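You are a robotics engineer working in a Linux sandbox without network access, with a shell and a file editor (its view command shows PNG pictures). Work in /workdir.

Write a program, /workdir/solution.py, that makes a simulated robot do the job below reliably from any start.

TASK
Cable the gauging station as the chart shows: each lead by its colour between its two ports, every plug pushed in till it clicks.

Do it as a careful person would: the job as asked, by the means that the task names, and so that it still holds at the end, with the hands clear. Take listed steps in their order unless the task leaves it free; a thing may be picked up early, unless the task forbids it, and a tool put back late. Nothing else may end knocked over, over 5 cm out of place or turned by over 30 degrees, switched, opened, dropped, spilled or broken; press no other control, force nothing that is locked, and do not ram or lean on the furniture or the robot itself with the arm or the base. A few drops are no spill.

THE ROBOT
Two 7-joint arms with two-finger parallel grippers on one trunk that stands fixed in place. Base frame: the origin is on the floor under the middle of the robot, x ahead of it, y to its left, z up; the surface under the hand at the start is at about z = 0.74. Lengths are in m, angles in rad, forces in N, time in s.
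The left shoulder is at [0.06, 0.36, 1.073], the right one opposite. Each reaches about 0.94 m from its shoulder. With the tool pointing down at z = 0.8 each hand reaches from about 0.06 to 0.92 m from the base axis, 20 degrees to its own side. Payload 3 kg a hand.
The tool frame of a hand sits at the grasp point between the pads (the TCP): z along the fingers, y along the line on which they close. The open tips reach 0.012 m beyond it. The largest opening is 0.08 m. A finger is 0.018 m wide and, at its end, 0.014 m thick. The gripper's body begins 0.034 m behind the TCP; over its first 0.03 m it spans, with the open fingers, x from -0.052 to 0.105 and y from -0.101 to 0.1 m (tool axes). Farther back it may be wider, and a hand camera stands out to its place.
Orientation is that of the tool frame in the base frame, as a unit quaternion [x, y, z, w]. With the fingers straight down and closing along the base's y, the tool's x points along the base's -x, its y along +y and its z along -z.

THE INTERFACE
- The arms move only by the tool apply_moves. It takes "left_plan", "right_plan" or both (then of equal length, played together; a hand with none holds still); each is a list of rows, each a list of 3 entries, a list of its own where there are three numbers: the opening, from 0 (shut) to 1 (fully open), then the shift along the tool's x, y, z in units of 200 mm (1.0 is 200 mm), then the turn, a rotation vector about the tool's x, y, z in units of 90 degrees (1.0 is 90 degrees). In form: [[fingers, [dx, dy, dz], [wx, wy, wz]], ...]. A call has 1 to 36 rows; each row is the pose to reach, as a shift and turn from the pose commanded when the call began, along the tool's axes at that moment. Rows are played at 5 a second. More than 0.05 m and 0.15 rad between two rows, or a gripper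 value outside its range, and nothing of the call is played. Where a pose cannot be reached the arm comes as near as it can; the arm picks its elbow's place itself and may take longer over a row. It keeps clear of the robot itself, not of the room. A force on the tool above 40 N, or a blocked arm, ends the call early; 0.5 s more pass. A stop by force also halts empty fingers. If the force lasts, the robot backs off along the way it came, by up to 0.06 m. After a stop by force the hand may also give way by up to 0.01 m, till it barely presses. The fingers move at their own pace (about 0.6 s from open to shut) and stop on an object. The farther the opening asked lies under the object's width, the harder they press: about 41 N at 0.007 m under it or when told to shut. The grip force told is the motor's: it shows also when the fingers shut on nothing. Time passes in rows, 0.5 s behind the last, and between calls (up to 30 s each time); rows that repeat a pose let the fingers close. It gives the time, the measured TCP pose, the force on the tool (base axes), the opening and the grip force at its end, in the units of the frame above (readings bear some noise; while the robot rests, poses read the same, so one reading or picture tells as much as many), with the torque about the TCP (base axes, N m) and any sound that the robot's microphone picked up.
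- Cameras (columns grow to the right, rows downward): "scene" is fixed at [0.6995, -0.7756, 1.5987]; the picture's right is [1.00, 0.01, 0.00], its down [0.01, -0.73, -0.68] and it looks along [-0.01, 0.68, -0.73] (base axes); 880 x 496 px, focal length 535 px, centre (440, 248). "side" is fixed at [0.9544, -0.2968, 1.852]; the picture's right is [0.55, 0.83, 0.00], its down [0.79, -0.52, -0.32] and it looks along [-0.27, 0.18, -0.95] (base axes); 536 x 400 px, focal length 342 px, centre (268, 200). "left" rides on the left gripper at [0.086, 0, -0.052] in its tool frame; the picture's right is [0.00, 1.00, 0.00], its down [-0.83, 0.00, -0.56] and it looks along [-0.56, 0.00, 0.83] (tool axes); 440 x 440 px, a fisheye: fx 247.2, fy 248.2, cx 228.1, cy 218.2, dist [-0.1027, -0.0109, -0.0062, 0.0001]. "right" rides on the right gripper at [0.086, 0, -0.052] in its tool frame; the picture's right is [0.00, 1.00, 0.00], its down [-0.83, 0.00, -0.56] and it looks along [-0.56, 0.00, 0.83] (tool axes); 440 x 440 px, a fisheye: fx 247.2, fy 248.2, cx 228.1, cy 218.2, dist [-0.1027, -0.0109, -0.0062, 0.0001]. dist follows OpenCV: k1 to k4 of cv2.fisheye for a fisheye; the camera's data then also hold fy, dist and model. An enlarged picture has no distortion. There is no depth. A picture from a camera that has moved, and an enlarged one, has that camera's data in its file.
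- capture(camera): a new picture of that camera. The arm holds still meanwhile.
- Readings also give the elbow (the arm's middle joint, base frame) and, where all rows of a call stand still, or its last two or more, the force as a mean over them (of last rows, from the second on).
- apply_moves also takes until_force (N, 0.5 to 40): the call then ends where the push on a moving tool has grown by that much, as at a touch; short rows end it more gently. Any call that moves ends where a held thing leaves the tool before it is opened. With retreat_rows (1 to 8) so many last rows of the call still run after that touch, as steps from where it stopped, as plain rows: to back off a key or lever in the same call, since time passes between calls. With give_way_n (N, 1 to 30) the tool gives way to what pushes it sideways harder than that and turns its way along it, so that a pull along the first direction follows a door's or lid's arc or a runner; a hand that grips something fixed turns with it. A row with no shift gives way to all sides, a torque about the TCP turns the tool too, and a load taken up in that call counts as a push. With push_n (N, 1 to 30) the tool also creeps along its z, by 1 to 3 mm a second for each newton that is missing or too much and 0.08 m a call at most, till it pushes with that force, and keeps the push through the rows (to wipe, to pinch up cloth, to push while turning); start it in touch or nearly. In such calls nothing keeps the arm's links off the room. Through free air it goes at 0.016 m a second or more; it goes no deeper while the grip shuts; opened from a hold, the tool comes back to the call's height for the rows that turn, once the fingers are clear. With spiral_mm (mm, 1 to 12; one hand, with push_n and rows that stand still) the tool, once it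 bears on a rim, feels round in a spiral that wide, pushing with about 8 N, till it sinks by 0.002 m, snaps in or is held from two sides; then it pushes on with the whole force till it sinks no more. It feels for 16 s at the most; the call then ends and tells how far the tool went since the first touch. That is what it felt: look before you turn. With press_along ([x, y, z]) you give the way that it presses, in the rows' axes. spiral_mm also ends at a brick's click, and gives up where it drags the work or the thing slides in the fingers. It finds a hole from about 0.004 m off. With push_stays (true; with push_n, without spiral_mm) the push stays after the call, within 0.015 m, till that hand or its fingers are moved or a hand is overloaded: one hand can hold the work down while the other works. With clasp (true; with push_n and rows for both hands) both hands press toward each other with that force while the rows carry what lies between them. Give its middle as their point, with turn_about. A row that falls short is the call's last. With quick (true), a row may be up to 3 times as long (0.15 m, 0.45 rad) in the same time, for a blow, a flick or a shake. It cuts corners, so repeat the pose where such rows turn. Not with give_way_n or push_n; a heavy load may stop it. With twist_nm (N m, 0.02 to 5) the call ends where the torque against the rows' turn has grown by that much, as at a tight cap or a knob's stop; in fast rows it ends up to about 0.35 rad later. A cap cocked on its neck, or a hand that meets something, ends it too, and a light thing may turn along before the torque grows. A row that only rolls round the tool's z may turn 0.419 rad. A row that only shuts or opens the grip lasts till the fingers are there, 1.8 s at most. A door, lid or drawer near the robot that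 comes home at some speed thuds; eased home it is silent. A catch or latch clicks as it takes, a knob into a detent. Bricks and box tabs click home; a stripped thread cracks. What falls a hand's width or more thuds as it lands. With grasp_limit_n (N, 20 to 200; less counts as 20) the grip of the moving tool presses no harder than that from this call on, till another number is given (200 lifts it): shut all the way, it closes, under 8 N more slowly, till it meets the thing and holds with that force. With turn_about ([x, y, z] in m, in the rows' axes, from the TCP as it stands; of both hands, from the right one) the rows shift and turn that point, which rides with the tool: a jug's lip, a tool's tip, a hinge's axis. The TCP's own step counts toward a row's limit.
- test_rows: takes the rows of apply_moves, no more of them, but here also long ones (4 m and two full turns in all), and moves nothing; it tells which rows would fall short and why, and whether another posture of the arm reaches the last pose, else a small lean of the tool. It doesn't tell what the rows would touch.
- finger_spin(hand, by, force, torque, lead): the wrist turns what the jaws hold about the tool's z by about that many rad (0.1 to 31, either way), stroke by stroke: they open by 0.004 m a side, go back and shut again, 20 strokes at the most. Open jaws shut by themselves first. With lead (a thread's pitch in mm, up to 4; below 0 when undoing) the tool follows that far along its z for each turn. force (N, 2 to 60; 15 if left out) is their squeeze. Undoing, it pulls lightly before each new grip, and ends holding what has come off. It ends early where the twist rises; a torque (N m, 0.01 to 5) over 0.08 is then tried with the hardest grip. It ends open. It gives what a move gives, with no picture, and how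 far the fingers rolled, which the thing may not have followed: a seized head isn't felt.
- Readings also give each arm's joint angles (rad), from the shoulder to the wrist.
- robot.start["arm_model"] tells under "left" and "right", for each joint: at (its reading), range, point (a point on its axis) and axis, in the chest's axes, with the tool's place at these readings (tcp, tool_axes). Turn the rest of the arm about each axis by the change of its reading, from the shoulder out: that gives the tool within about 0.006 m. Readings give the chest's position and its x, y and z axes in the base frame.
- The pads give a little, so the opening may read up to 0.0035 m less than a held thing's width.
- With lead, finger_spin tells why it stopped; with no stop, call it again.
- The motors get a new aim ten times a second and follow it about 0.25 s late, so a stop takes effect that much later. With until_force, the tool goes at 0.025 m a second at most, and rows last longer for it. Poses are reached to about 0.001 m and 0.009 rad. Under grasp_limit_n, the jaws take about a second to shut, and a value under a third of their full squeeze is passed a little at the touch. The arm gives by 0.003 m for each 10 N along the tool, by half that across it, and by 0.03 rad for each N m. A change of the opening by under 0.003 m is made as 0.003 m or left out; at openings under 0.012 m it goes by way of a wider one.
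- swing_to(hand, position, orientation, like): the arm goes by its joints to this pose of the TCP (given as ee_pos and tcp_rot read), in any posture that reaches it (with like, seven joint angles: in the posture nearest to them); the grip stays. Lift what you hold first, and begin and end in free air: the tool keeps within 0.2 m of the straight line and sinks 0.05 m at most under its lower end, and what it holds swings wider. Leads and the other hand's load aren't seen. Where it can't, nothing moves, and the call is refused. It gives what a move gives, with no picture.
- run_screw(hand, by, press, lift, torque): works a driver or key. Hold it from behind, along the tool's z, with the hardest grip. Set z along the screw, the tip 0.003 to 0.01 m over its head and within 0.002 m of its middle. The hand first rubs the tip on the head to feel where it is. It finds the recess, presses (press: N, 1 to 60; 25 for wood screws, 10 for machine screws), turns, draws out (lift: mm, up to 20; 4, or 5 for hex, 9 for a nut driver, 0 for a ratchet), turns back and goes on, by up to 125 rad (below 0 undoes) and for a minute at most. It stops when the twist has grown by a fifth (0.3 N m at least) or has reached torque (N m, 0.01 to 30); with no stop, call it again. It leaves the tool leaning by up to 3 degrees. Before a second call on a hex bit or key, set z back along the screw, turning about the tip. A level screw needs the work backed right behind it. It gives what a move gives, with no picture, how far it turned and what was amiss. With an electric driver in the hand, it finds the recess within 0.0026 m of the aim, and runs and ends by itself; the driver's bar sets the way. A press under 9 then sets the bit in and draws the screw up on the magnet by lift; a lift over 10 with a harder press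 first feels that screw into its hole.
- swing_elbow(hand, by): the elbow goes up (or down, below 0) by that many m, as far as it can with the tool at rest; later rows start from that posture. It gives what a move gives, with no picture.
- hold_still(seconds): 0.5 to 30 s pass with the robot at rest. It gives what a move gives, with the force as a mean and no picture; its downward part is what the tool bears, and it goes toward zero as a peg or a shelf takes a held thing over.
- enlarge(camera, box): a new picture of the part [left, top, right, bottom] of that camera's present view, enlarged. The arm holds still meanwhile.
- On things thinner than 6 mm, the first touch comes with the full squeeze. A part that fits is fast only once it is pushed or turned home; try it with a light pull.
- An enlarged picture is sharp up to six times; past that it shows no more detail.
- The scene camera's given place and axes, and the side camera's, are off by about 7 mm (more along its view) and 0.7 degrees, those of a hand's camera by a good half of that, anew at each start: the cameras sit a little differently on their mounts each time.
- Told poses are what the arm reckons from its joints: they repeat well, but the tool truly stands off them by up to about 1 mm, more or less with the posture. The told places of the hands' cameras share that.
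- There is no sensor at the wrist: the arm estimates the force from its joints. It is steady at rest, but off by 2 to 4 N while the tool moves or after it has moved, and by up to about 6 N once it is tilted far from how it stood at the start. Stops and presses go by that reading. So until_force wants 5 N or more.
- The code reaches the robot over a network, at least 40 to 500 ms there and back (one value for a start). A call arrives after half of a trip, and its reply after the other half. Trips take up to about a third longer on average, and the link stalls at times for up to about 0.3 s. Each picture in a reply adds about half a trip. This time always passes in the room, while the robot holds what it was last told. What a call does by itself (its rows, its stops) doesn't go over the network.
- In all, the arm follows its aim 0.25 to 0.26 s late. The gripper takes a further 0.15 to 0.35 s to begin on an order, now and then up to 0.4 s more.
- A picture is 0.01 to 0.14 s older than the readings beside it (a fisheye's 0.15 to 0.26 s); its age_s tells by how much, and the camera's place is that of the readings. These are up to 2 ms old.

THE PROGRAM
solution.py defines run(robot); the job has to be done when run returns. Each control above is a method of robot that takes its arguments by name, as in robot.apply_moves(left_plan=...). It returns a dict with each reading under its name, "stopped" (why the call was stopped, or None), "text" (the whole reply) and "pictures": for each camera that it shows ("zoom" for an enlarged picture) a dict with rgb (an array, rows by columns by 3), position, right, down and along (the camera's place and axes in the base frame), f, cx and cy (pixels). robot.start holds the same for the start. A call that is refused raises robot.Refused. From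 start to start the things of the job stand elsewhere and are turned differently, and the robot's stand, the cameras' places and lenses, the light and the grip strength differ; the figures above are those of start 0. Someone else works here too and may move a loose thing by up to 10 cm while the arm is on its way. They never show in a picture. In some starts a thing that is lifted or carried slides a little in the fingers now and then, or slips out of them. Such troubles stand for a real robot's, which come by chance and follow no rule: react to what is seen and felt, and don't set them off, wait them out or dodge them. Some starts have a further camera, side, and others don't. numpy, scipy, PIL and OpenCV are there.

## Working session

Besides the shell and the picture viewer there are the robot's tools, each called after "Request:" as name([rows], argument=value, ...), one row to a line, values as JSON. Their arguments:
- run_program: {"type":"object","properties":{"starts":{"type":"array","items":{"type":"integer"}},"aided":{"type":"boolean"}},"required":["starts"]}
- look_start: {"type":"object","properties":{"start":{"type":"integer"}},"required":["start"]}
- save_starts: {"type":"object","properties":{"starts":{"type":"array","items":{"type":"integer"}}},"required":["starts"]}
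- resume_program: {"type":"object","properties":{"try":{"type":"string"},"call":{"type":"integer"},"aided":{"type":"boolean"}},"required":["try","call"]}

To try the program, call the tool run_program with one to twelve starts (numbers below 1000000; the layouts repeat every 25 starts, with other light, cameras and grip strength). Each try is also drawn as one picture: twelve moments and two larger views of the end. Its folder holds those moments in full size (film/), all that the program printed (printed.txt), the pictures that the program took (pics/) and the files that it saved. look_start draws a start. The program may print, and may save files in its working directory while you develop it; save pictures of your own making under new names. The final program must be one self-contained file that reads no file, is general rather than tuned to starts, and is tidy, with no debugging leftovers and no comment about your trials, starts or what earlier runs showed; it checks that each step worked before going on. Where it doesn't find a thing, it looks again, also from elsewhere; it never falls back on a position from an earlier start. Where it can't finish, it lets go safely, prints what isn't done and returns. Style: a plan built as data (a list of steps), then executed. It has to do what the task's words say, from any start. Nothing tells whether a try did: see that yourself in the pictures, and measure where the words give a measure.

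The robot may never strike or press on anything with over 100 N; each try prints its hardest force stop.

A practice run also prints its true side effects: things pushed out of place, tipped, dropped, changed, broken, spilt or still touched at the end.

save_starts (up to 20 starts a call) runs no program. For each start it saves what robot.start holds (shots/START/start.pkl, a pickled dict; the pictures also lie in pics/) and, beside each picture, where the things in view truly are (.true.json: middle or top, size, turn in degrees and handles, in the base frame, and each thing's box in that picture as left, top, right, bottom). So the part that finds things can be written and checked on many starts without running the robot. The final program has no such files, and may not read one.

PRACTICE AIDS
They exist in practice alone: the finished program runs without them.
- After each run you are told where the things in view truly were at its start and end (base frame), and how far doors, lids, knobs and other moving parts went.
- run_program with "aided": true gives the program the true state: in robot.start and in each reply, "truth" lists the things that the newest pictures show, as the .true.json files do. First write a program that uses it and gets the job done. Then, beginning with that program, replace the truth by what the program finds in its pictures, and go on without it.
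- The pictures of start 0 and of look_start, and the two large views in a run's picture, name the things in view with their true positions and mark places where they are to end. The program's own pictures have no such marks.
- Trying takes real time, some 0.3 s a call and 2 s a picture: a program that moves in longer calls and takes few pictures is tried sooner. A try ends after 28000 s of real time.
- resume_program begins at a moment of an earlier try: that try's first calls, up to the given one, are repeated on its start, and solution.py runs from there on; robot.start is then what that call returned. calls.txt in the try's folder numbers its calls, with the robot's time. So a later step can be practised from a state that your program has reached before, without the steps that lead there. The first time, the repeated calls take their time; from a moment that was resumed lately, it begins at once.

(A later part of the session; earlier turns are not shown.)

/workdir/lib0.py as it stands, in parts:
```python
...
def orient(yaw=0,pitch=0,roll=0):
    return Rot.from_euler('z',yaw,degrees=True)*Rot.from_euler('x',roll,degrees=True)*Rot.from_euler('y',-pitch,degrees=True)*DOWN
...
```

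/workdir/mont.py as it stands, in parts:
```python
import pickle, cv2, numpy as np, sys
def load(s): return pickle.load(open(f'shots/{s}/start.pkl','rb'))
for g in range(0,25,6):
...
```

View /workdir/v/a.png

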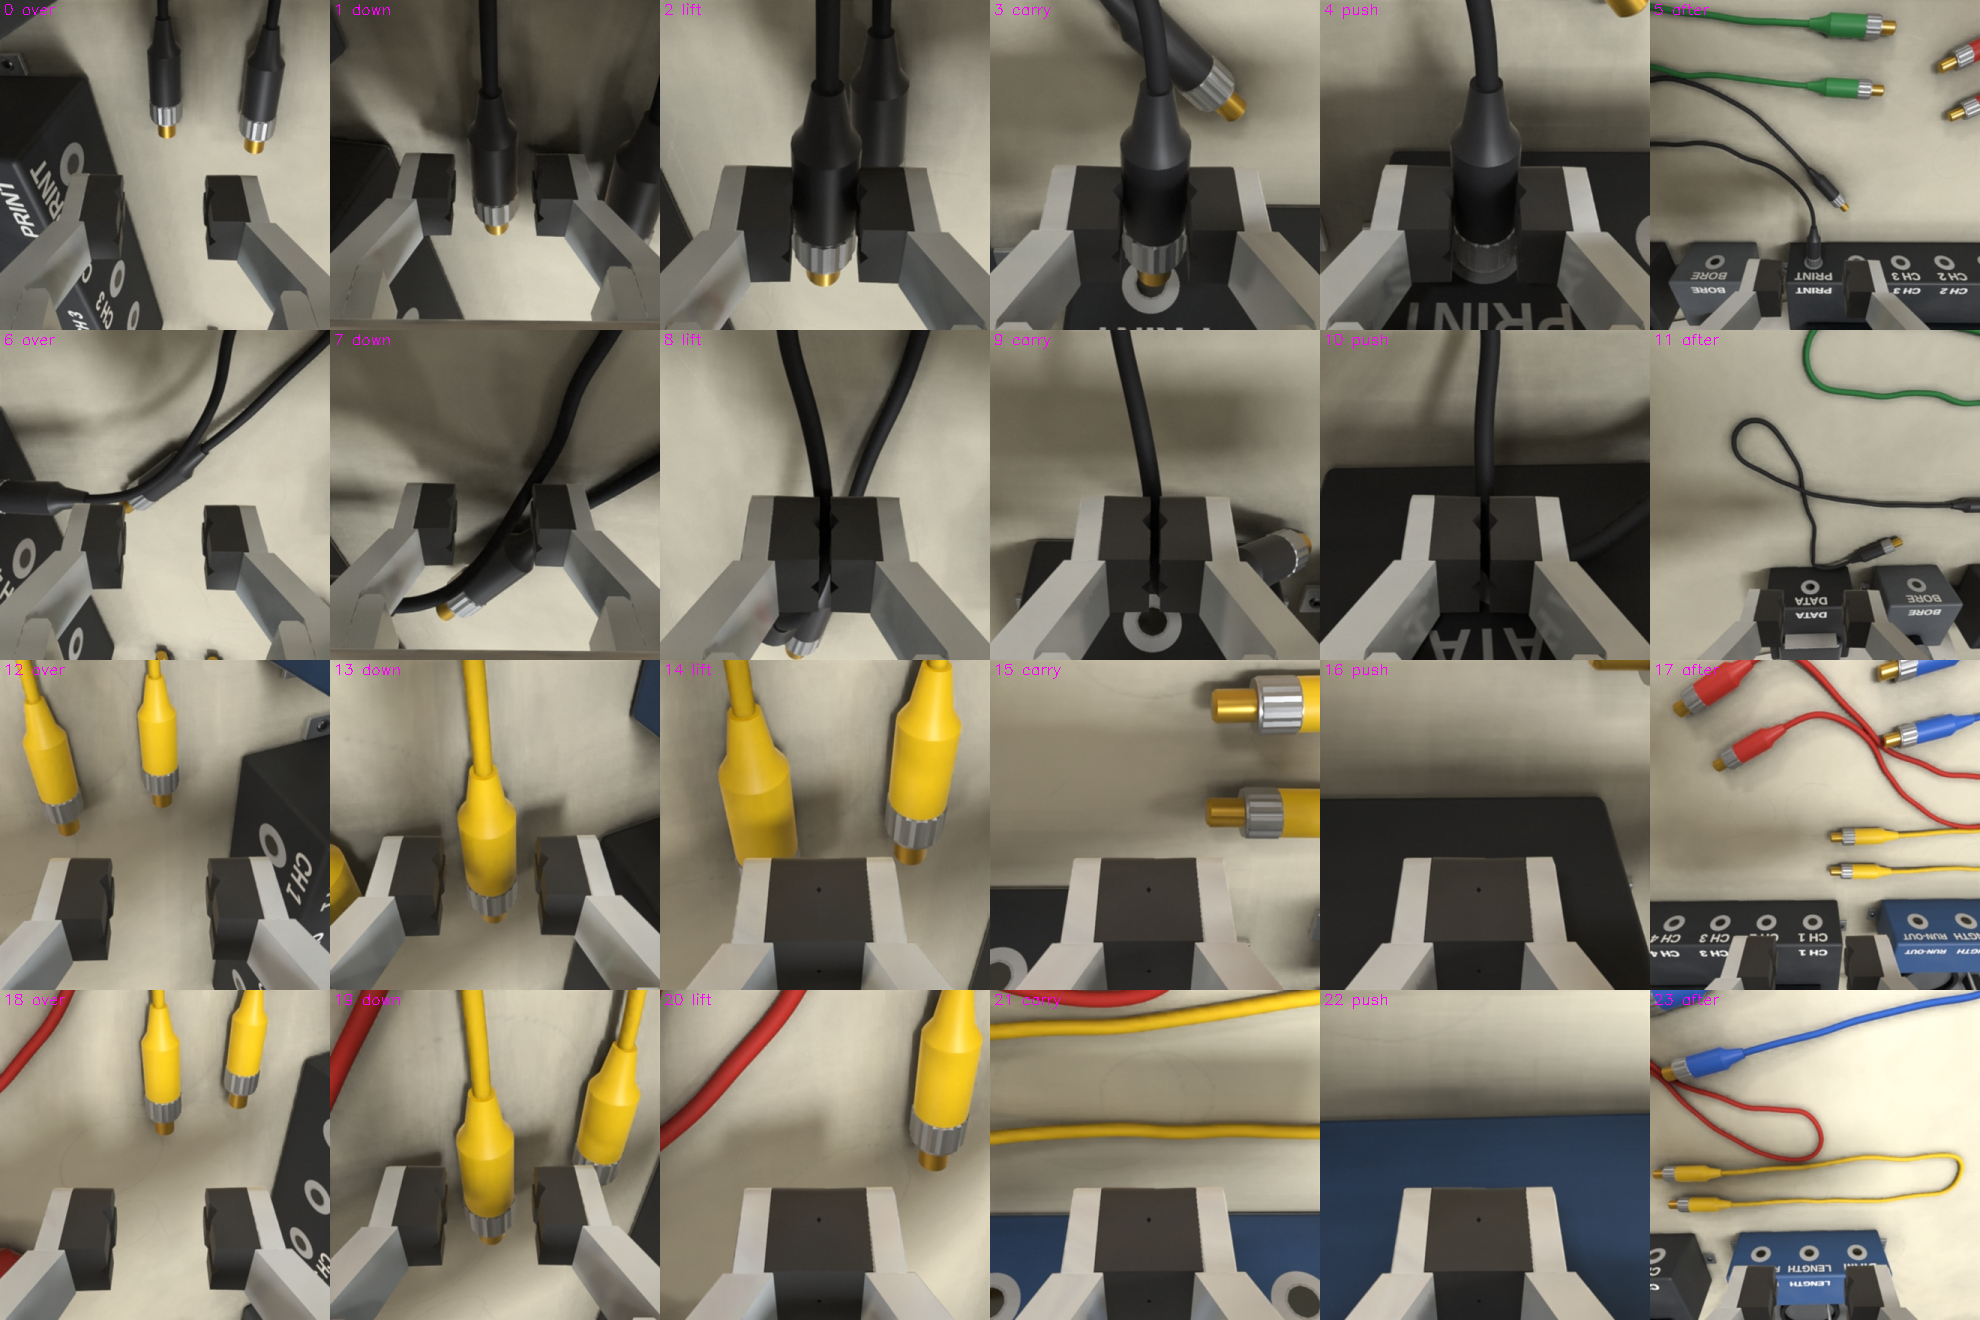

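```bash
cd /workdir; mkdir -p src; cat > src/10_base.py <<'E'
"""Cable the gauging station as its chart shows.

Lengths are in metres and angles in radians. Most of the work is done in the station frame: its origin lies
on the bench under port CH 3, x points into the boxes, y to the left along their fronts and z up.
"""
from collections import namedtuple

import cv2
import numpy as np
from scipy import ndimage
from scipy.optimize import least_squares, minimize
from scipy.spatial.transform import Rotation

# ------------------------------------------------------------------------------------------- the hardware

BENCH_HEIGHT = 0.74
PORT_HEIGHT = 0.035
PORTS = {"DIAM": 0.305, "LENGTH": 0.255, "RUN-OUT": 0.205, "CH 1": 0.096, "CH 2": 0.048, "CH 3": 0.0,
         "CH 4": -0.048, "PRINT": -0.096, "BORE": -0.205, "DATA": -0.325}
RING_RADII = (0.0047, 0.0100)

FULL_OPENING = 0.08
SIDES = {"left": 1.0, "right": -1.0}
X, Y, Z = np.eye(3)


class Failed(Exception):
    """A step did not work out."""


def port_point(name):
    return np.array([0.0, PORTS[name], PORT_HEIGHT])


def heading(yaw, tilt=0.0):
    return np.array([np.cos(yaw) * np.cos(tilt), np.sin(yaw) * np.cos(tilt), np.sin(tilt)])


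def wrap(angle):
    return (angle + np.pi) % (2 * np.pi) - np.pi


def attitude(yaw=0.0, pitch=0.0, lean=0.0):
    """Fingers down and the camera behind them, pitched forward, leant about the heading, turned to it."""
    return Rotation.from_euler("ZXY", [yaw, lean, np.pi - pitch])


class Pose(namedtuple("Pose", "p r")):
    def __matmul__(self, other):
        return Pose(self.apply(other.p), self.r * other.r)

    def apply(self, points):
        return self.p + self.r.apply(points)

    def inverse(self):
        return Pose(-self.r.inv().apply(self.p), self.r.inv())

    def shifted(self, by):
        return Pose(self.p + by, self.r)


def level_pose(x, y, z, yaw):
    return Pose(np.array([x, y, z]), Rotation.from_rotvec(yaw * Z))


def camera_pose(picture):
    axes = np.column_stack([picture["right"], picture["down"], picture["along"]])
    return Pose(np.array(picture["position"], float), Rotation.from_matrix(axes))


class View(namedtuple("View", "rgb pose focal centre")):
    """A picture without distortion and the pose of its camera."""

    def project(self, points):
        local = (np.asarray(points) - self.pose.p) @ self.pose.r.as_matrix()
        return self.centre + self.focal * local[..., :2] / np.maximum(local[..., 2:], 1e-3)

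    def on_level(self, pixels, height):
        rays = self.pose.r.apply(np.insert((pixels - self.centre) / self.focal, 2, 1.0, axis=-1))
        return self.pose.p + rays * (height - self.pose.p[2]) / rays[..., 2:]

    def sample(self, image, points, outside=0.0):
        pixels = self.project(points).astype(np.float32)
        return cv2.remap(image, pixels[..., 0], pixels[..., 1], cv2.INTER_LINEAR, borderValue=(outside,) * 4)


def lattice(origin, rows, columns):
    """The points origin + row + column, for two lists of vectors."""
    return origin + rows[:, None, :] + columns[None, :, :]


E
cat > src/20_arm.py <<'E'
# ------------------------------------------------------------------------------------------------ the arms

class Arm:
    """One arm with its hand camera. It keeps its own measure of where the station stands."""

    ROWS = 36

    def __init__(self, robot, hand, on_sound):
        self.robot, self.hand, self.side, self.on_sound = robot, hand, SIDES[hand], on_sound
        self.reading = robot.start
        self.lens = robot.start["pictures"][hand]
        self.station = level_pose(0.0, 0.0, BENCH_HEIGHT, 0.0)
        self.told_mount = self.base_pose.inverse() @ camera_pose(self.lens)
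        self.mount_error = level_pose(0.0, 0.0, 0.0, 0.0)
        self.opening = FULL_OPENING
        self.parked = False

    @property
    def base_pose(self):
        return Pose(np.array(self.read("ee_pos")), Rotation.from_quat(self.read("tcp_rot")))

    @property
    def pose(self):
        return self.station.inverse() @ self.base_pose

    @property
    def mount(self):
        return self.told_mount @ self.mount_error

    def read(self, name):
        return self.reading[f"{self.hand}_{name}"]

    def heard(self, sound):
        return any(line.startswith("heard") and sound in line for line in self.reading["text"].splitlines())

    def play(self, rows, **options):
        """Plays one call. True if nothing stopped it."""
        self.parked = False
        self.reading = self.robot.apply_moves(**{f"{self.hand}_plan": rows}, **options)
        self.on_sound(self)
        return not self.reading["stopped"]

    def row(self, offset):
        turn = offset.r.as_rotvec() / (np.pi / 2)
        return [self.opening / FULL_OPENING, (offset.p / 0.2).tolist(), turn.tolist()]

    def move(self, *goals, step=0.035, opening=None, rest=0, **options):
        """Goes through the poses in straight lines. True if nothing stopped the hand."""
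        if opening is not None:
            self.opening = opening
        path, last = [], self.pose
        for goal in goals:
            turn = (last.r.inv() * goal.r).as_rotvec()
            count = int(np.ceil(max(np.linalg.norm(goal.p - last.p) / step, np.linalg.norm(turn) / 0.12, 1)))
            path += [Pose(last.p + (goal.p - last.p) * share, last.r * Rotation.from_rotvec(turn * share))
                     for share in np.arange(1, count + 1) / count]
            last = goal
        path += [last] * rest
        for first in range(0, len(path), self.ROWS):
            back = self.pose.inverse()
            if not self.play([self.row(back @ pose) for pose in path[first:first + self.ROWS]], **options):
                return False
        return True

    def stay(self, opening, rows=3, **options):
        self.opening = opening
        return self.play([self.row(level_pose(0.0, 0.0, 0.0, 0.0))] * rows, **options)

    def pose_for_camera(self, position, rotation):
        return Pose(position - rotation.apply(self.mount.p), rotation)

    def pose_looking_at(self, target, distance, rotation):
        return self.pose_for_camera(target - distance * (rotation * self.mount.r).apply(Z), rotation)

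    def enlarge(self, centre, half):
        """The picture of a square about the camera's axis, given in tangents of the angles of view."""
        corners = np.array(centre) + half * np.array([[-1, -1], [1, -1], [-1, 1], [1, 1]])
        lens = self.lens
        matrix = np.array([[lens["f"], 0, lens["cx"]], [0, lens["fy"], lens["cy"]], [0, 0, 1]])
        pixels = cv2.fisheye.distortPoints(corners[None], matrix, np.array(lens["dist"]))[0]
        limits = np.tile(lens["rgb"].shape[1::-1], 2)
        box = [pixels[[0, 2], 0].max(), pixels[[0, 1], 1].max(), pixels[[1, 3], 0].min(), pixels[[2, 3], 1].min()]
        box = np.clip(np.round(box), 0, limits).astype(int).tolist()
        return self.robot.enlarge(camera=self.hand, box=box)["pictures"]["zoom"]

    def view_of(self, picture):
        pose = self.station.inverse() @ camera_pose(picture) @ self.mount_error
        return View(picture["rgb"], pose, picture["f"], np.array([picture["cx"], picture["cy"]]))

    def look(self, target, radius):
        """An enlarged view of what lies within the radius of the target."""
        local = (self.pose @ self.mount).inverse().apply(target)
        return self.view_of(self.enlarge(local[:2] / local[2], radius / local[2]))


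E
cat > src/30_station.py <<'E'
# --------------------------------------------------------------------------------------- finding the ports

def ring_match(view, centre, half_width, half_height, pitch):
    """How much each point of an upright patch looks like the middle of a port's ring."""
    def span(half):
        return np.arange(-round(half / pitch), round(half / pitch) + 1) * pitch

    margin = RING_RADII[1] + 0.0025
    points = lattice(centre, np.outer(span(half_height + margin), Z), np.outer(span(half_width + margin), Y))
    patch = view.sample(view.rgb.min(axis=2).astype(np.float32), points)
    radius = np.hypot(*np.meshgrid(span(margin), span(margin)))
    ring = ((radius > RING_RADII[0]) & (radius < RING_RADII[1])).astype(np.float32)
    score = cv2.matchTemplate(patch, cv2.GaussianBlur(ring, (0, 0), 0.0006 / pitch), cv2.TM_CCOEFF_NORMED)
    cut = len(ring) // 2
    return score, points[cut:-cut, cut:-cut]


def spot_rings(view):
    """Places of ring-like marks at the ports' height, with the boxes' fronts taken to face the robot."""
    ahead = view.on_level(np.array(view.rgb.shape[1::-1]) / 2, PORT_HEIGHT)
    rings = []
    for depth in np.arange(-0.15, 0.151, 0.03):
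        score, points = ring_match(view, ahead + depth * X, 0.26, 0.03, 0.001)
        peaks = (score > 0.68) & (score == ndimage.maximum_filter(score, 15))
        rings += zip(score[peaks], view.on_level(view.project(points[peaks]), PORT_HEIGHT))
    kept = []
    for _, point in sorted(rings, key=lambda ring: -ring[0]):
        if all(np.linalg.norm(point - other) > 0.015 for other in kept):
            kept.append(point)
    return np.array(kept).reshape(-1, 3)


def match_port_row(rings):
    """The station's pose that puts most ports on the rings, or None if no pose stands out."""
    ports = np.array([port_point(name) for name in PORTS])
    fits = []
    for first in rings:
        for second in rings:
            along = second - first
            if along[1] < 0.08 or abs(along[0]) > 0.6 * along[1]:
                continue
            turn = Rotation.from_rotvec(np.arctan2(-along[0], along[1]) * Z)
            for port in ports:
                pose = Pose(first - turn.apply(port), turn)
                gaps = np.linalg.norm(pose.apply(ports)[:, None] - rings, axis=2).min(axis=0)
                fits.append((np.maximum(0.0, 1.0 - (gaps / 0.018) ** 2).sum(), pose))
    if not fits:
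        return None
    score, best = max(fits, key=lambda fit: fit[0])
    rival = max([other for other, pose in fits if np.linalg.norm(pose.p - best.p) > 0.03], default=0.0)
    return best if score > 4.0 and score > rival + 0.7 else None


def ring_pixel(view, name, reach):
    """Where the view shows the middle of this port's ring, or None."""
    pitch = 0.0004
    score, points = ring_match(view, port_point(name), reach, reach, pitch)
    row, column = np.unravel_index(score.argmax(), score.shape)
    if score.max() < 0.78 or min(row, column) == 0 or max(row, column) == len(score) - 1:
        return None

    def vertex(before, at, after):
        return pitch * (after - before) / (2 * (2 * at - before - after))

    return view.project(points[row, column] + vertex(*score[row - 1:row + 2, column]) * Z
                        + vertex(*score[row, column - 1:column + 2]) * Y)


def calibrate(arm, pictures, reach):
    """Fits the station's pose and the camera's seat on the hand to the rings in the pictures."""
    sightings = [(picture, port_point(name), pixel) for picture in pictures for name in PORTS
                 for pixel in [ring_pixel(arm.view_of(picture), name, reach)] if pixel is not None]
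    if len(sightings) < 2 * len(pictures):
        return False
    spread = np.array([0.005, 0.005, 0.007, 0.007, 0.007, 0.007])

    def misses(values):
        arm.station = level_pose(*values[:4])
        arm.mount_error = Pose(values[4:7], Rotation.from_rotvec(values[7:]))
        errors = [arm.view_of(picture).project(point) - pixel for picture, point, pixel in sightings]
        return np.r_[np.ravel(errors) / 0.5, values[4:] / spread, (values[2] - BENCH_HEIGHT) / 0.002]

    start = np.r_[arm.station.p, arm.station.r.as_rotvec()[2], arm.mount_error.p, arm.mount_error.r.as_rotvec()]
    fit = least_squares(misses, start, loss="soft_l1", x_scale=0.001, diff_step=None)
    return np.median(np.abs(misses(fit.x))) < 2.0


def find_station(arm):
    """Finds the row of ports from above, then measures it closely from several sides."""
    for forward, sideways in [(0.42, 0.16), (0.42, 0.03), (0.42, 0.3), (0.32, 0.1), (0.52, 0.1), (0.4, -0.1)]:
        arm.station = level_pose(0.0, 0.0, BENCH_HEIGHT, 0.0)
        arm.mount_error = level_pose(0.0, 0.0, 0.0, 0.0)
        camera = np.array([forward, arm.side * sideways, 0.32])
        arm.move(arm.pose_for_camera(camera, attitude(pitch=0.33)), opening=FULL_OPENING, rest=2)
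        pictures = [arm.enlarge((0.0, 0.0), 0.55)]
        found = match_port_row(spot_rings(arm.view_of(pictures[0])))
        if found is None:
            continue
        arm.station = arm.station @ found
        if not calibrate(arm, pictures, 0.016):
            continue
        for sideways, distance, yaw, pitch in [(0.15, 0.28, 0.0, -0.1), (0.1, 0.24, -0.6, 0.1), (0.2, 0.24, 0.6, 0.1),
                                               (0.25, 0.19, 0.0, 0.45), (0.05, 0.19, 0.0, 0.1)]:
            target = np.array([0.0, arm.side * sideways, PORT_HEIGHT])
            arm.move(arm.pose_looking_at(target, distance, attitude(yaw, pitch)), rest=2)
            pictures.append(arm.enlarge((0.0, 0.0), 0.5))
        if calibrate(arm, pictures, 0.012) and calibrate(arm, pictures, 0.003):
            return
    raise Failed("the station's ports were not found")


E
cat > dev_collect.py <<'E'
import pickle
def run(robot):
    log=[]
    orig=Arm.enlarge
    def enl(self,c,h):
        p=orig(self,c,h); q=dict(p); q['rgb']=cv2.imencode('.png',p['rgb'])[1]
        log.append((self.hand,q,self.base_pose.p,self.base_pose.r.as_quat())); return p
    Arm.enlarge=enl
    arms={h:Arm(robot,h,lambda a:None) for h in SIDES}
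    def park(a): a.move(a.station.inverse()@Pose(np.array([0.42,a.side*0.5,1.08]),attitude()))
    park(arms['right']); cal={}
    try:
      for h,a in arms.items():
        find_station(a)
        cal[h]=(a.station.p,a.station.r.as_rotvec(),a.mount_error.p,a.mount_error.r.as_rotvec(),len(log))
        a.move(a.pose_for_camera(np.array([-0.2,a.side*0.13,0.34]),attitude(pitch=-0.26)),rest=2)
        a.enlarge((0,-0.2),0.6)
        for x,y in [(-0.08,0.13),(-0.19,0.12)]:
            t=np.array([x,a.side*y,0])
            a.move(a.pose_for_camera(t+[0,0,0.25],attitude(pitch=-0.3)),rest=2); a.look(t,0.1)
        if h=='right':
            t=np.array([0.2,-0.3,0.14])
            a.move(a.pose_looking_at(t,0.45,attitude(-0.1,0.55)),rest=2); a.look(t,0.26)
        park(a)
    finally:
      pickle.dump((log,cal),open('log.pkl','wb'))
E
cat src/*.py dev_collect.py > solution.py; python3 -c "
from solution import *
print(attitude().as_quat(), attitude(0.3,0.2,0.1).as_quat())
import lib0; print(lib0.orient(*np.degrees([0.3,0.2,0.1])).as_quat())"
```

```text
[0.000000e+00 1.000000e+00 0.000000e+00 6.123234e-17] [-0.14357218  0.98334744  0.06407135  0.09115755]
[-0.14357218  0.98334744  0.06407135  0.09115755]
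```

Request:
run_program(starts=[0,1,2])

```text
start 0: the program ran to its end; ended at 60 s after 41 calls; force stops 0; side effects: none; picture: runs/008_start0/film.png
truly, at the start (base frame, m): red lead middle [0.627, 0.198, 0.743]; red plug middle [0.579, 0.06, 0.747], turned 22.0 degrees; red plug middle [0.617, 0.079, 0.747], turned 24.0 degrees; yellow lead middle [0.711, 0.324, 0.743]; yellow plug middle [0.694, 0.174, 0.747], turned -1.0 degrees; yellow plug middle [0.736, 0.175, 0.747], turned -1.0 degrees; blue lead middle [0.551, 0.351, 0.743]; blue plug middle [0.565, 0.2, 0.747], turned 11.0 degrees; blue plug middle [0.606, 0.21, 0.747], turned 9.0 degrees; green lead middle [0.579, -0.189, 0.743]; green plug middle [0.564, -0.038, 0.747], turned -5.0 degrees; green plug middle [0.606, -0.04, 0.747], turned -5.0 degrees; black lead middle [0.696, -0.242, 0.743]; black plug middle [0.695, -0.09, 0.747], turned -10.0 degrees; black plug middle [0.737, -0.096, 0.747], turned -10.0 degrees
truly, at the end (base frame, m): red lead middle [0.627, 0.198, 0.743]; red plug middle [0.579, 0.06, 0.747], turned 22.0 degrees; red plug middle [0.617, 0.079, 0.747], turned 24.0 degrees; yellow lead middle [0.711, 0.324, 0.743]; yellow plug middle [0.694, 0.174, 0.747], turned -1.0 degrees; yellow plug middle [0.736, 0.175, 0.747], turned -1.0 degrees; blue lead middle [0.551, 0.351, 0.743]; blue plug middle [0.565, 0.2, 0.747], turned 11.0 degrees; blue plug middle [0.606, 0.21, 0.747], turned 9.0 degrees; green lead middle [0.579, -0.189, 0.743]; green plug middle [0.564, -0.038, 0.747], turned -5.0 degrees; green plug middle [0.606, -0.04, 0.747], turned -5.0 degrees; black lead middle [0.696, -0.242, 0.743]; black plug middle [0.695, -0.09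, 0.747], turned -10.0 degrees; black plug middle [0.737, -0.096, 0.747], turned -10.0 degrees

start 1: the program ran to its end; ended at 57 s after 41 calls; force stops 0; side effects: none; picture: runs/008_start1/film.png
truly, at the start (base frame, m): red lead middle [0.663, 0.199, 0.743]; red plug middle [0.634, 0.051, 0.747], turned -7.0 degrees; red plug middle [0.675, 0.049, 0.747], turned -3.0 degrees; yellow lead middle [0.681, 0.305, 0.747]; yellow plug middle [0.66, 0.145, 0.747], turned 5.0 degrees; yellow plug middle [0.71, 0.17, 0.747], turned -9.0 degrees; blue lead middle [0.667, 0.326, 0.744]; blue plug middle [0.564, 0.213, 0.747], turned -35.0 degrees; blue plug middle [0.602, 0.191, 0.748], turned 52.0 degrees; green lead middle [0.521, -0.27, 0.74]; green plug middle [0.571, -0.127, 0.747], turned 57.0 degrees; green plug middle [0.608, -0.146, 0.747], turned 175.0 degrees; black lead middle [0.647, -0.184, 0.743]; black plug middle [0.698, -0.041, 0.747], turned -31.0 degrees; black plug middle [0.736, -0.061, 0.747], turned -31.0 degrees
truly, at the end (base frame, m): red lead middle [0.663, 0.199, 0.743]; red plug middle [0.634, 0.051, 0.747], turned -7.0 degrees; red plug middle [0.675, 0.049, 0.747], turned -3.0 degrees; yellow lead middle [0.681, 0.305, 0.747]; yellow plug middle [0.66, 0.145, 0.747], turned 5.0 degrees; yellow plug middle [0.71, 0.17, 0.747], turned -9.0 degrees; blue lead middle [0.667, 0.326, 0.744]; blue plug middle [0.564, 0.213, 0.747], turned -35.0 degrees; blue plug middle [0.602, 0.191, 0.748], turned 52.0 degrees; green lead middle [0.521, -0.27, 0.74]; green plug middle [0.571, -0.127, 0.747], turned 57.0 degrees; green plug middle [0.608, -0.146, 0.747], turned 175.0 degrees; black lead middle [0.647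, -0.184, 0.743]; black plug middle [0.698, -0.041, 0.747], turned -31.0 degrees; black plug middle [0.736, -0.061, 0.747], turned -31.0 degrees

start 2: the program ran to its end; ended at 58 s after 41 calls; force stops 0; side effects: none; picture: runs/008_start2/film.png
truly, at the start (base frame, m): red lead middle [0.634, 0.248, 0.744]; red plug middle [0.614, 0.096, 0.747], turned 11.0 degrees; red plug middle [0.654, 0.106, 0.747], turned 12.0 degrees; yellow lead middle [0.74, 0.259, 0.743]; yellow plug middle [0.7, 0.116, 0.747], turned -16.0 degrees; yellow plug middle [0.74, 0.106, 0.747], turned -16.0 degrees; blue lead middle [0.64, 0.376, 0.743]; blue plug middle [0.571, 0.242, 0.747], turned -22.0 degrees; blue plug middle [0.61, 0.228, 0.747], turned -21.0 degrees; green lead middle [0.654, -0.13, 0.743]; green plug middle [0.687, -0.021, 0.747], turned 17.0 degrees; green plug middle [0.727, -0.008, 0.747], turned 15.0 degrees; black lead middle [0.712, -0.291, 0.743]; black plug middle [0.676, -0.144, 0.747], turned 0.0 degrees; black plug middle [0.718, -0.14, 0.747], turned 3.0 degrees
truly, at the end (base frame, m): red lead middle [0.634, 0.248, 0.744]; red plug middle [0.614, 0.096, 0.747], turned 11.0 degrees; red plug middle [0.654, 0.106, 0.747], turned 12.0 degrees; yellow lead middle [0.74, 0.259, 0.743]; yellow plug middle [0.7, 0.116, 0.747], turned -16.0 degrees; yellow plug middle [0.74, 0.106, 0.747], turned -16.0 degrees; blue lead middle [0.64, 0.376, 0.743]; blue plug middle [0.571, 0.242, 0.747], turned -22.0 degrees; blue plug middle [0.61, 0.228, 0.747], turned -21.0 degrees; green lead middle [0.654, -0.13, 0.743]; green plug middle [0.687, -0.021, 0.747], turned 17.0 degrees; green plug middle [0.727, -0.008, 0.747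], turned 15.0 degrees; black lead middle [0.712, -0.291, 0.743]; black plug middle [0.676, -0.144, 0.747], turned 0.0 degrees; black plug middle [0.718, -0.14, 0.747], turned 3.0 degrees
```

```bash
cd /workdir; cat > dev.py <<'E'
import pickle,glob,json,sys,importlib,types
import numpy as np,cv2
exec(''.join(open(f).read() for f in sorted(glob.glob('/workdir/src/*.py'))))
np.set_printoptions(precision=4,suppress=True,linewidth=160)
def grid(ims,cols,size=None):
    ims=[cv2.resize(i,size,interpolation=cv2.INTER_AREA) if size else i for i in ims]
    while len(ims)%cols: ims.append(np.zeros_like(ims[0]))
    return np.vstack([np.hstack(ims[i:i+cols]) for i in range(0,len(ims),cols)])
def save(im,name='a'): cv2.imwrite(f'/workdir/v/{name}.png',im[:,:,::-1] if im.ndim==3 else im)
def collected(d):
    log,cal=pickle.load(open(d+'/log.pkl','rb')); out={}
    for h,q,p,r in log:
        if h not in cal: continue
        c=cal[h]; st=Pose(c[0],Rotation.from_rotvec(c[1])); me=Pose(c[2],Rotation.from_rotvec(c[3]))
        out.setdefault(h,[]).append(View(cv2.imdecode(q['rgb'],1),st.inverse()@camera_pose(q)@me,q['f'],np.array([q['cx'],q['cy']])))
    return out,cal
def stat(d):
    V,cal=collected(d)
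    for h in cal:
        c=cal[h]; e={}
        for v in V[h][:c[4] if h=='left' else c[4]-len(V['left'])]:
            for n in PORTS:
                px=ring_pixel(v,n,0.004)
                if px is not None: e.setdefault(n,[]).append((px-v.project(port_point(n)))/v.focal*np.linalg.norm(v.pose.p-port_point(n))*1000)
        al=np.vstack(list(e.values()))
        print(d[-7:],h[0],len(V[h]),c[0],round(np.degrees(c[1][2]),1),np.round(c[2]*1000,1),len(al),np.round(al.std(0),2),'worst port',round(max(np.abs(np.mean(x,0)).max() for x in e.values()),2))
E
python3 -c "
from dev import *
for s in range(3): stat(f'runs/008_start{s}')
V,cal=collected('runs/008_start1')
save(grid([v.rgb for v in V['left']]+[V['left'][0].rgb*0]+[v.rgb for v in V['right']],5,(360,360)))"
```

```text
_start0 l 9 [0.7812 0.0301 0.7402] 0.1 [1.  2.1 6.9] 27 [0.18 0.12] worst port 0.37
_start0 r 10 [0.7803 0.0298 0.7395] -0.2 [-1.   3.2 -9.1] 21 [0.22 0.11] worst port 0.53
_start1 l 9 [0.7795 0.03   0.7387] 0.1 [-1.3 -1.9 -6.7] 27 [0.15 0.09] worst port 0.16
_start1 r 10 [0.7802 0.0303 0.7392] -0.0 [-0.8 -2.9  3.1] 20 [0.18 0.11] worst port 0.11
_start2 l 9 [0.7776 0.0298 0.739 ] -0.1 [-0.9  4.  -6.1] 27 [0.09 0.08] worst port 0.31
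_start2 r 10 [0.7794 0.0306 0.7397] -0.1 [-3.5  0.8  8.3] 20 [0.11 0.05] worst port 0.09
```

View /workdir/v/a.png

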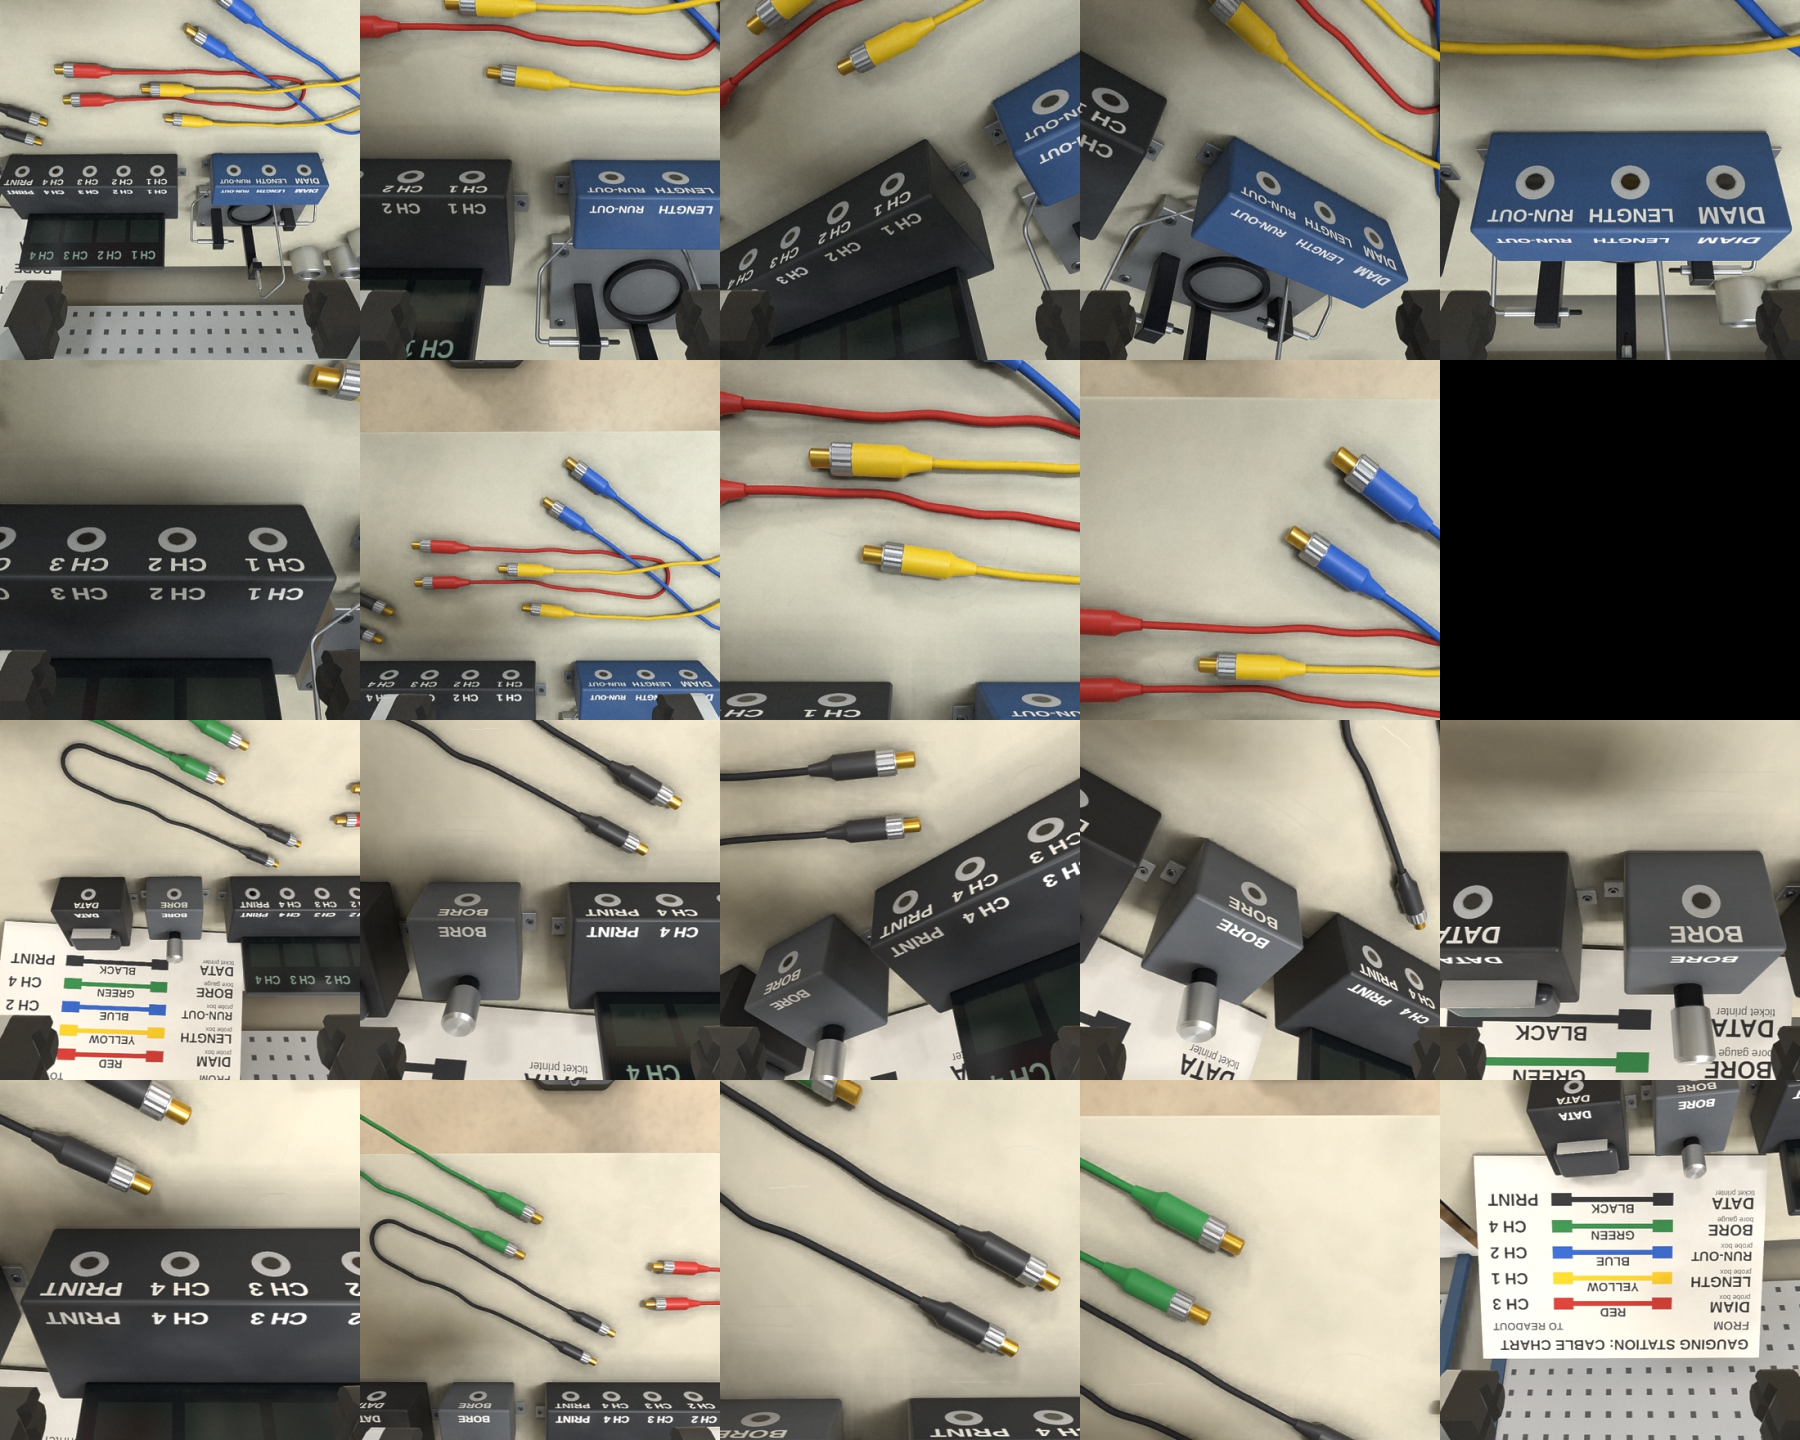

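```bash
cd /workdir; cat > a.py <<'E'
from dev import *
ims=[]
for s in range(25):
    d=pickle.load(open(f'shots/{s}/start.pkl','rb')); p=d['pictures']['side']
    v=View(p['rgb'],camera_pose(p),p['f'],np.array([p['cx'],p['cy']]))
    pts=lattice(np.array([1.2,0.6,0.79]),np.outer(np.arange(240)*-0.003,X),np.outer(np.arange(390)*-0.003,Y))
    im=v.sample(v.rgb,pts)
    for n in PORTS: cv2.circle(im,(int((0.6-0.03-PORTS[n])/0.003),int((1.2-0.78)/0.003)),2,(255,0,255),-1)
    cv2.putText(im,str(s),(3,18),0,0.7,(255,0,0),2); ims.append(im)
save(grid(ims,5))
E
python3 a.py
```

```text
(no output)
```

View /workdir/v/a.png

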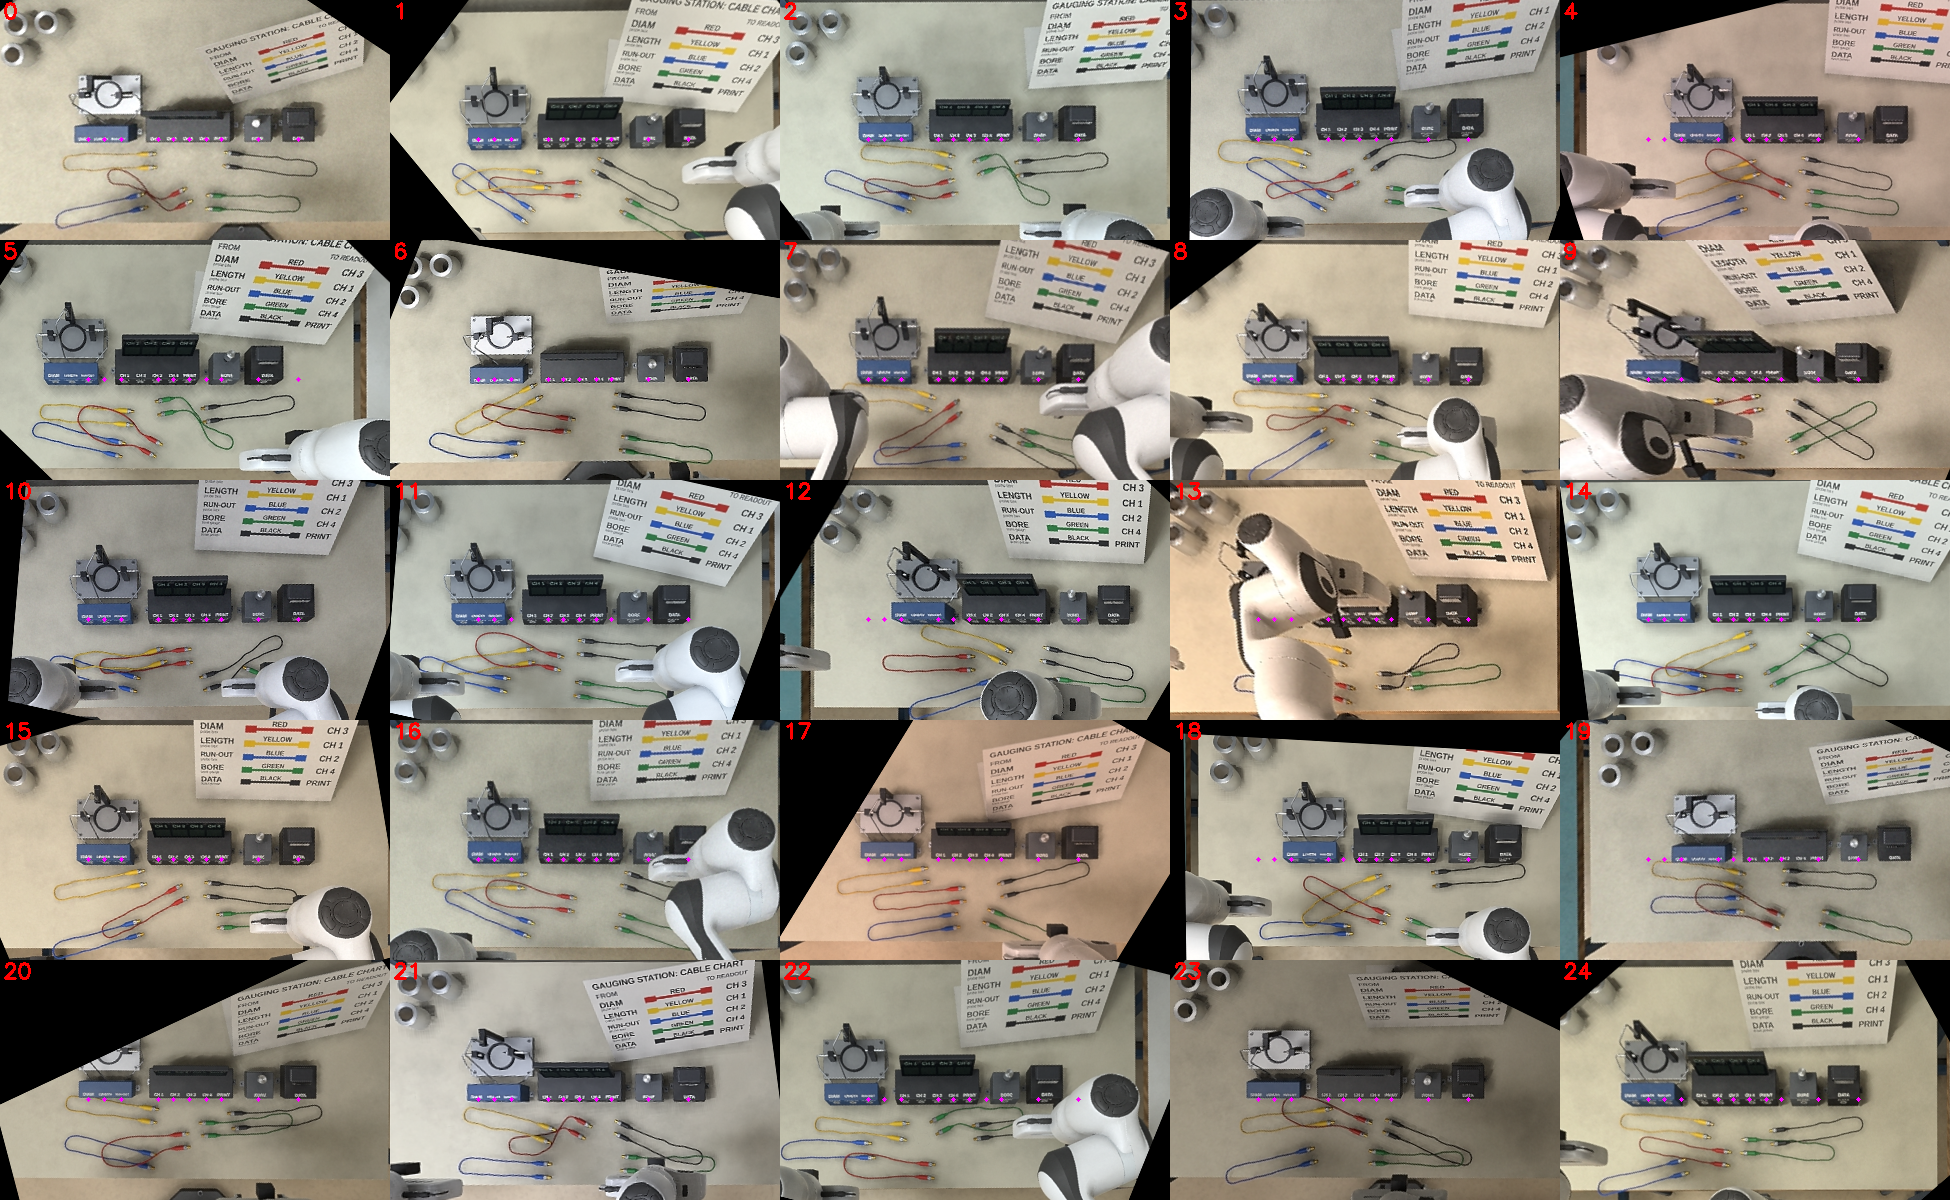

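```bash
cd /workdir; cat > a.py <<'E'
from dev import *
L=[]
for s in range(25):
    th={}
    for f in glob.glob(f'shots/{s}/pics/*.true.json'):
        for t in json.load(open(f))['things']:
            if 'plug' in t['name']: th[(t['name'],tuple(t['centre']))]=t
    for t in th.values(): L.append((round(780-t['centre'][0]*1000),s,t['name'][:3],t['centre'][1],t['yaw']))
L.sort(); print(L[:24]); print(np.histogram([l[0] for l in L],[0,31,40,53,70,105,200,300]))
V,cal=collected('runs/008_start0')
def tri(pairs):
    A=np.zeros((3,3));b=np.zeros(3)
    for v,px in pairs:
        d=v.on_level(np.array(px,float),0)-v.pose.p; d/=np.linalg.norm(d); M=np.eye(3)-np.outer(d,d); A+=M;b+=M@v.pose.p
    return np.linalg.solve(A,b)
ims=[]
for s,c in [(0,'scene'),(10,'scene'),(14,'scene'),(16,'scene')]:
    d=pickle.load(open(f'shots/{s}/start.pkl','rb')); p=d['pictures'][c]
    v=View(p['rgb'],level_pose(0.78,0.03,0.74,0).inverse()@camera_pose(p),p['f'],np.array([p['cx'],p['cy']]))
    im=cv2.resize(v.rgb,None,fx=2,fy=2,interpolation=cv2.INTER_CUBIC)
    B=[((0,0.05),(0.176,0.334),0.065),((0,0.09),(-0.125,0.125),0.065),((0,0.08),(-0.245,-0.165),0.065),((0,0.1),(-0.373,-0.277),0.065),
       ((0.068,0.1),(-0.105,0.105),0.16),((0.04,0.07),(-0.22,-0.19),0.115),((0.04,0.1),(-0.365,-0.285),0.09),((0.055,0.2),(0.15,0.36),0.15)]
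    for (x0,x1),(y0,y1),z in B:
        P=np.array([[x,y,zz] for x in (x0,x1) for y in (y0,y1) for zz in (0,z)]); q=(v.project(P)*2+.5).astype(int)
        for i in range(8):
            for j in (1,2,4):
                if i&j: cv2.line(im,tuple(q[i]),tuple(q[i^j]),(255,0,255),1)
    u=int(v.project(np.array([0.05,0,0.05]))[0]*2); ims.append(im[100:900,u-240:u+240])
save(np.hstack(ims))
E
python3 a.py
```

```text
[(23, 15, 'yel', 0.202, 7.0), (27, 6, 'yel', 0.206, 23.0), (28, 18, 'bla', -0.211, 3.0), (32, 8, 'yel', 0.16, -6.0), (33, 17, 'yel', 0.2, 6.0), (35, 7, 'yel', 0.159, -22.0), (35, 16, 'bla', -0.137, -21.0), (35, 16, 'yel', 0.225, 1.0), (36, 3, 'yel', 0.209, -23.0), (37, 20, 'yel', 0.162, -11.0), (38, 19, 'bla', -0.084, -7.0), (39, 14, 'yel', 0.059, 16.0), (40, 2, 'yel', 0.106, -16.0), (40, 19, 'yel', 0.091, -17.0), (42, 22, 'gre', 0.126, 23.0), (43, 0, 'bla', -0.096, -10.0), (44, 0, 'yel', 0.175, -1.0), (44, 1, 'bla', -0.061, -31.0), (46, 3, 'bla', -0.012, 29.0), (46, 9, 'red', 0.048, 8.0), (47, 5, 'gre', 0.101, 7.0), (47, 14, 'bla', -0.168, -37.0), (47, 18, 'yel', 0.001, 15.0), (47, 23, 'yel', 0.152, 5.0)]
(array([  3,   9,  16,  14,  58, 108,  42]), array([  0,  31,  40,  53,  70, 105, 200, 300]))
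```

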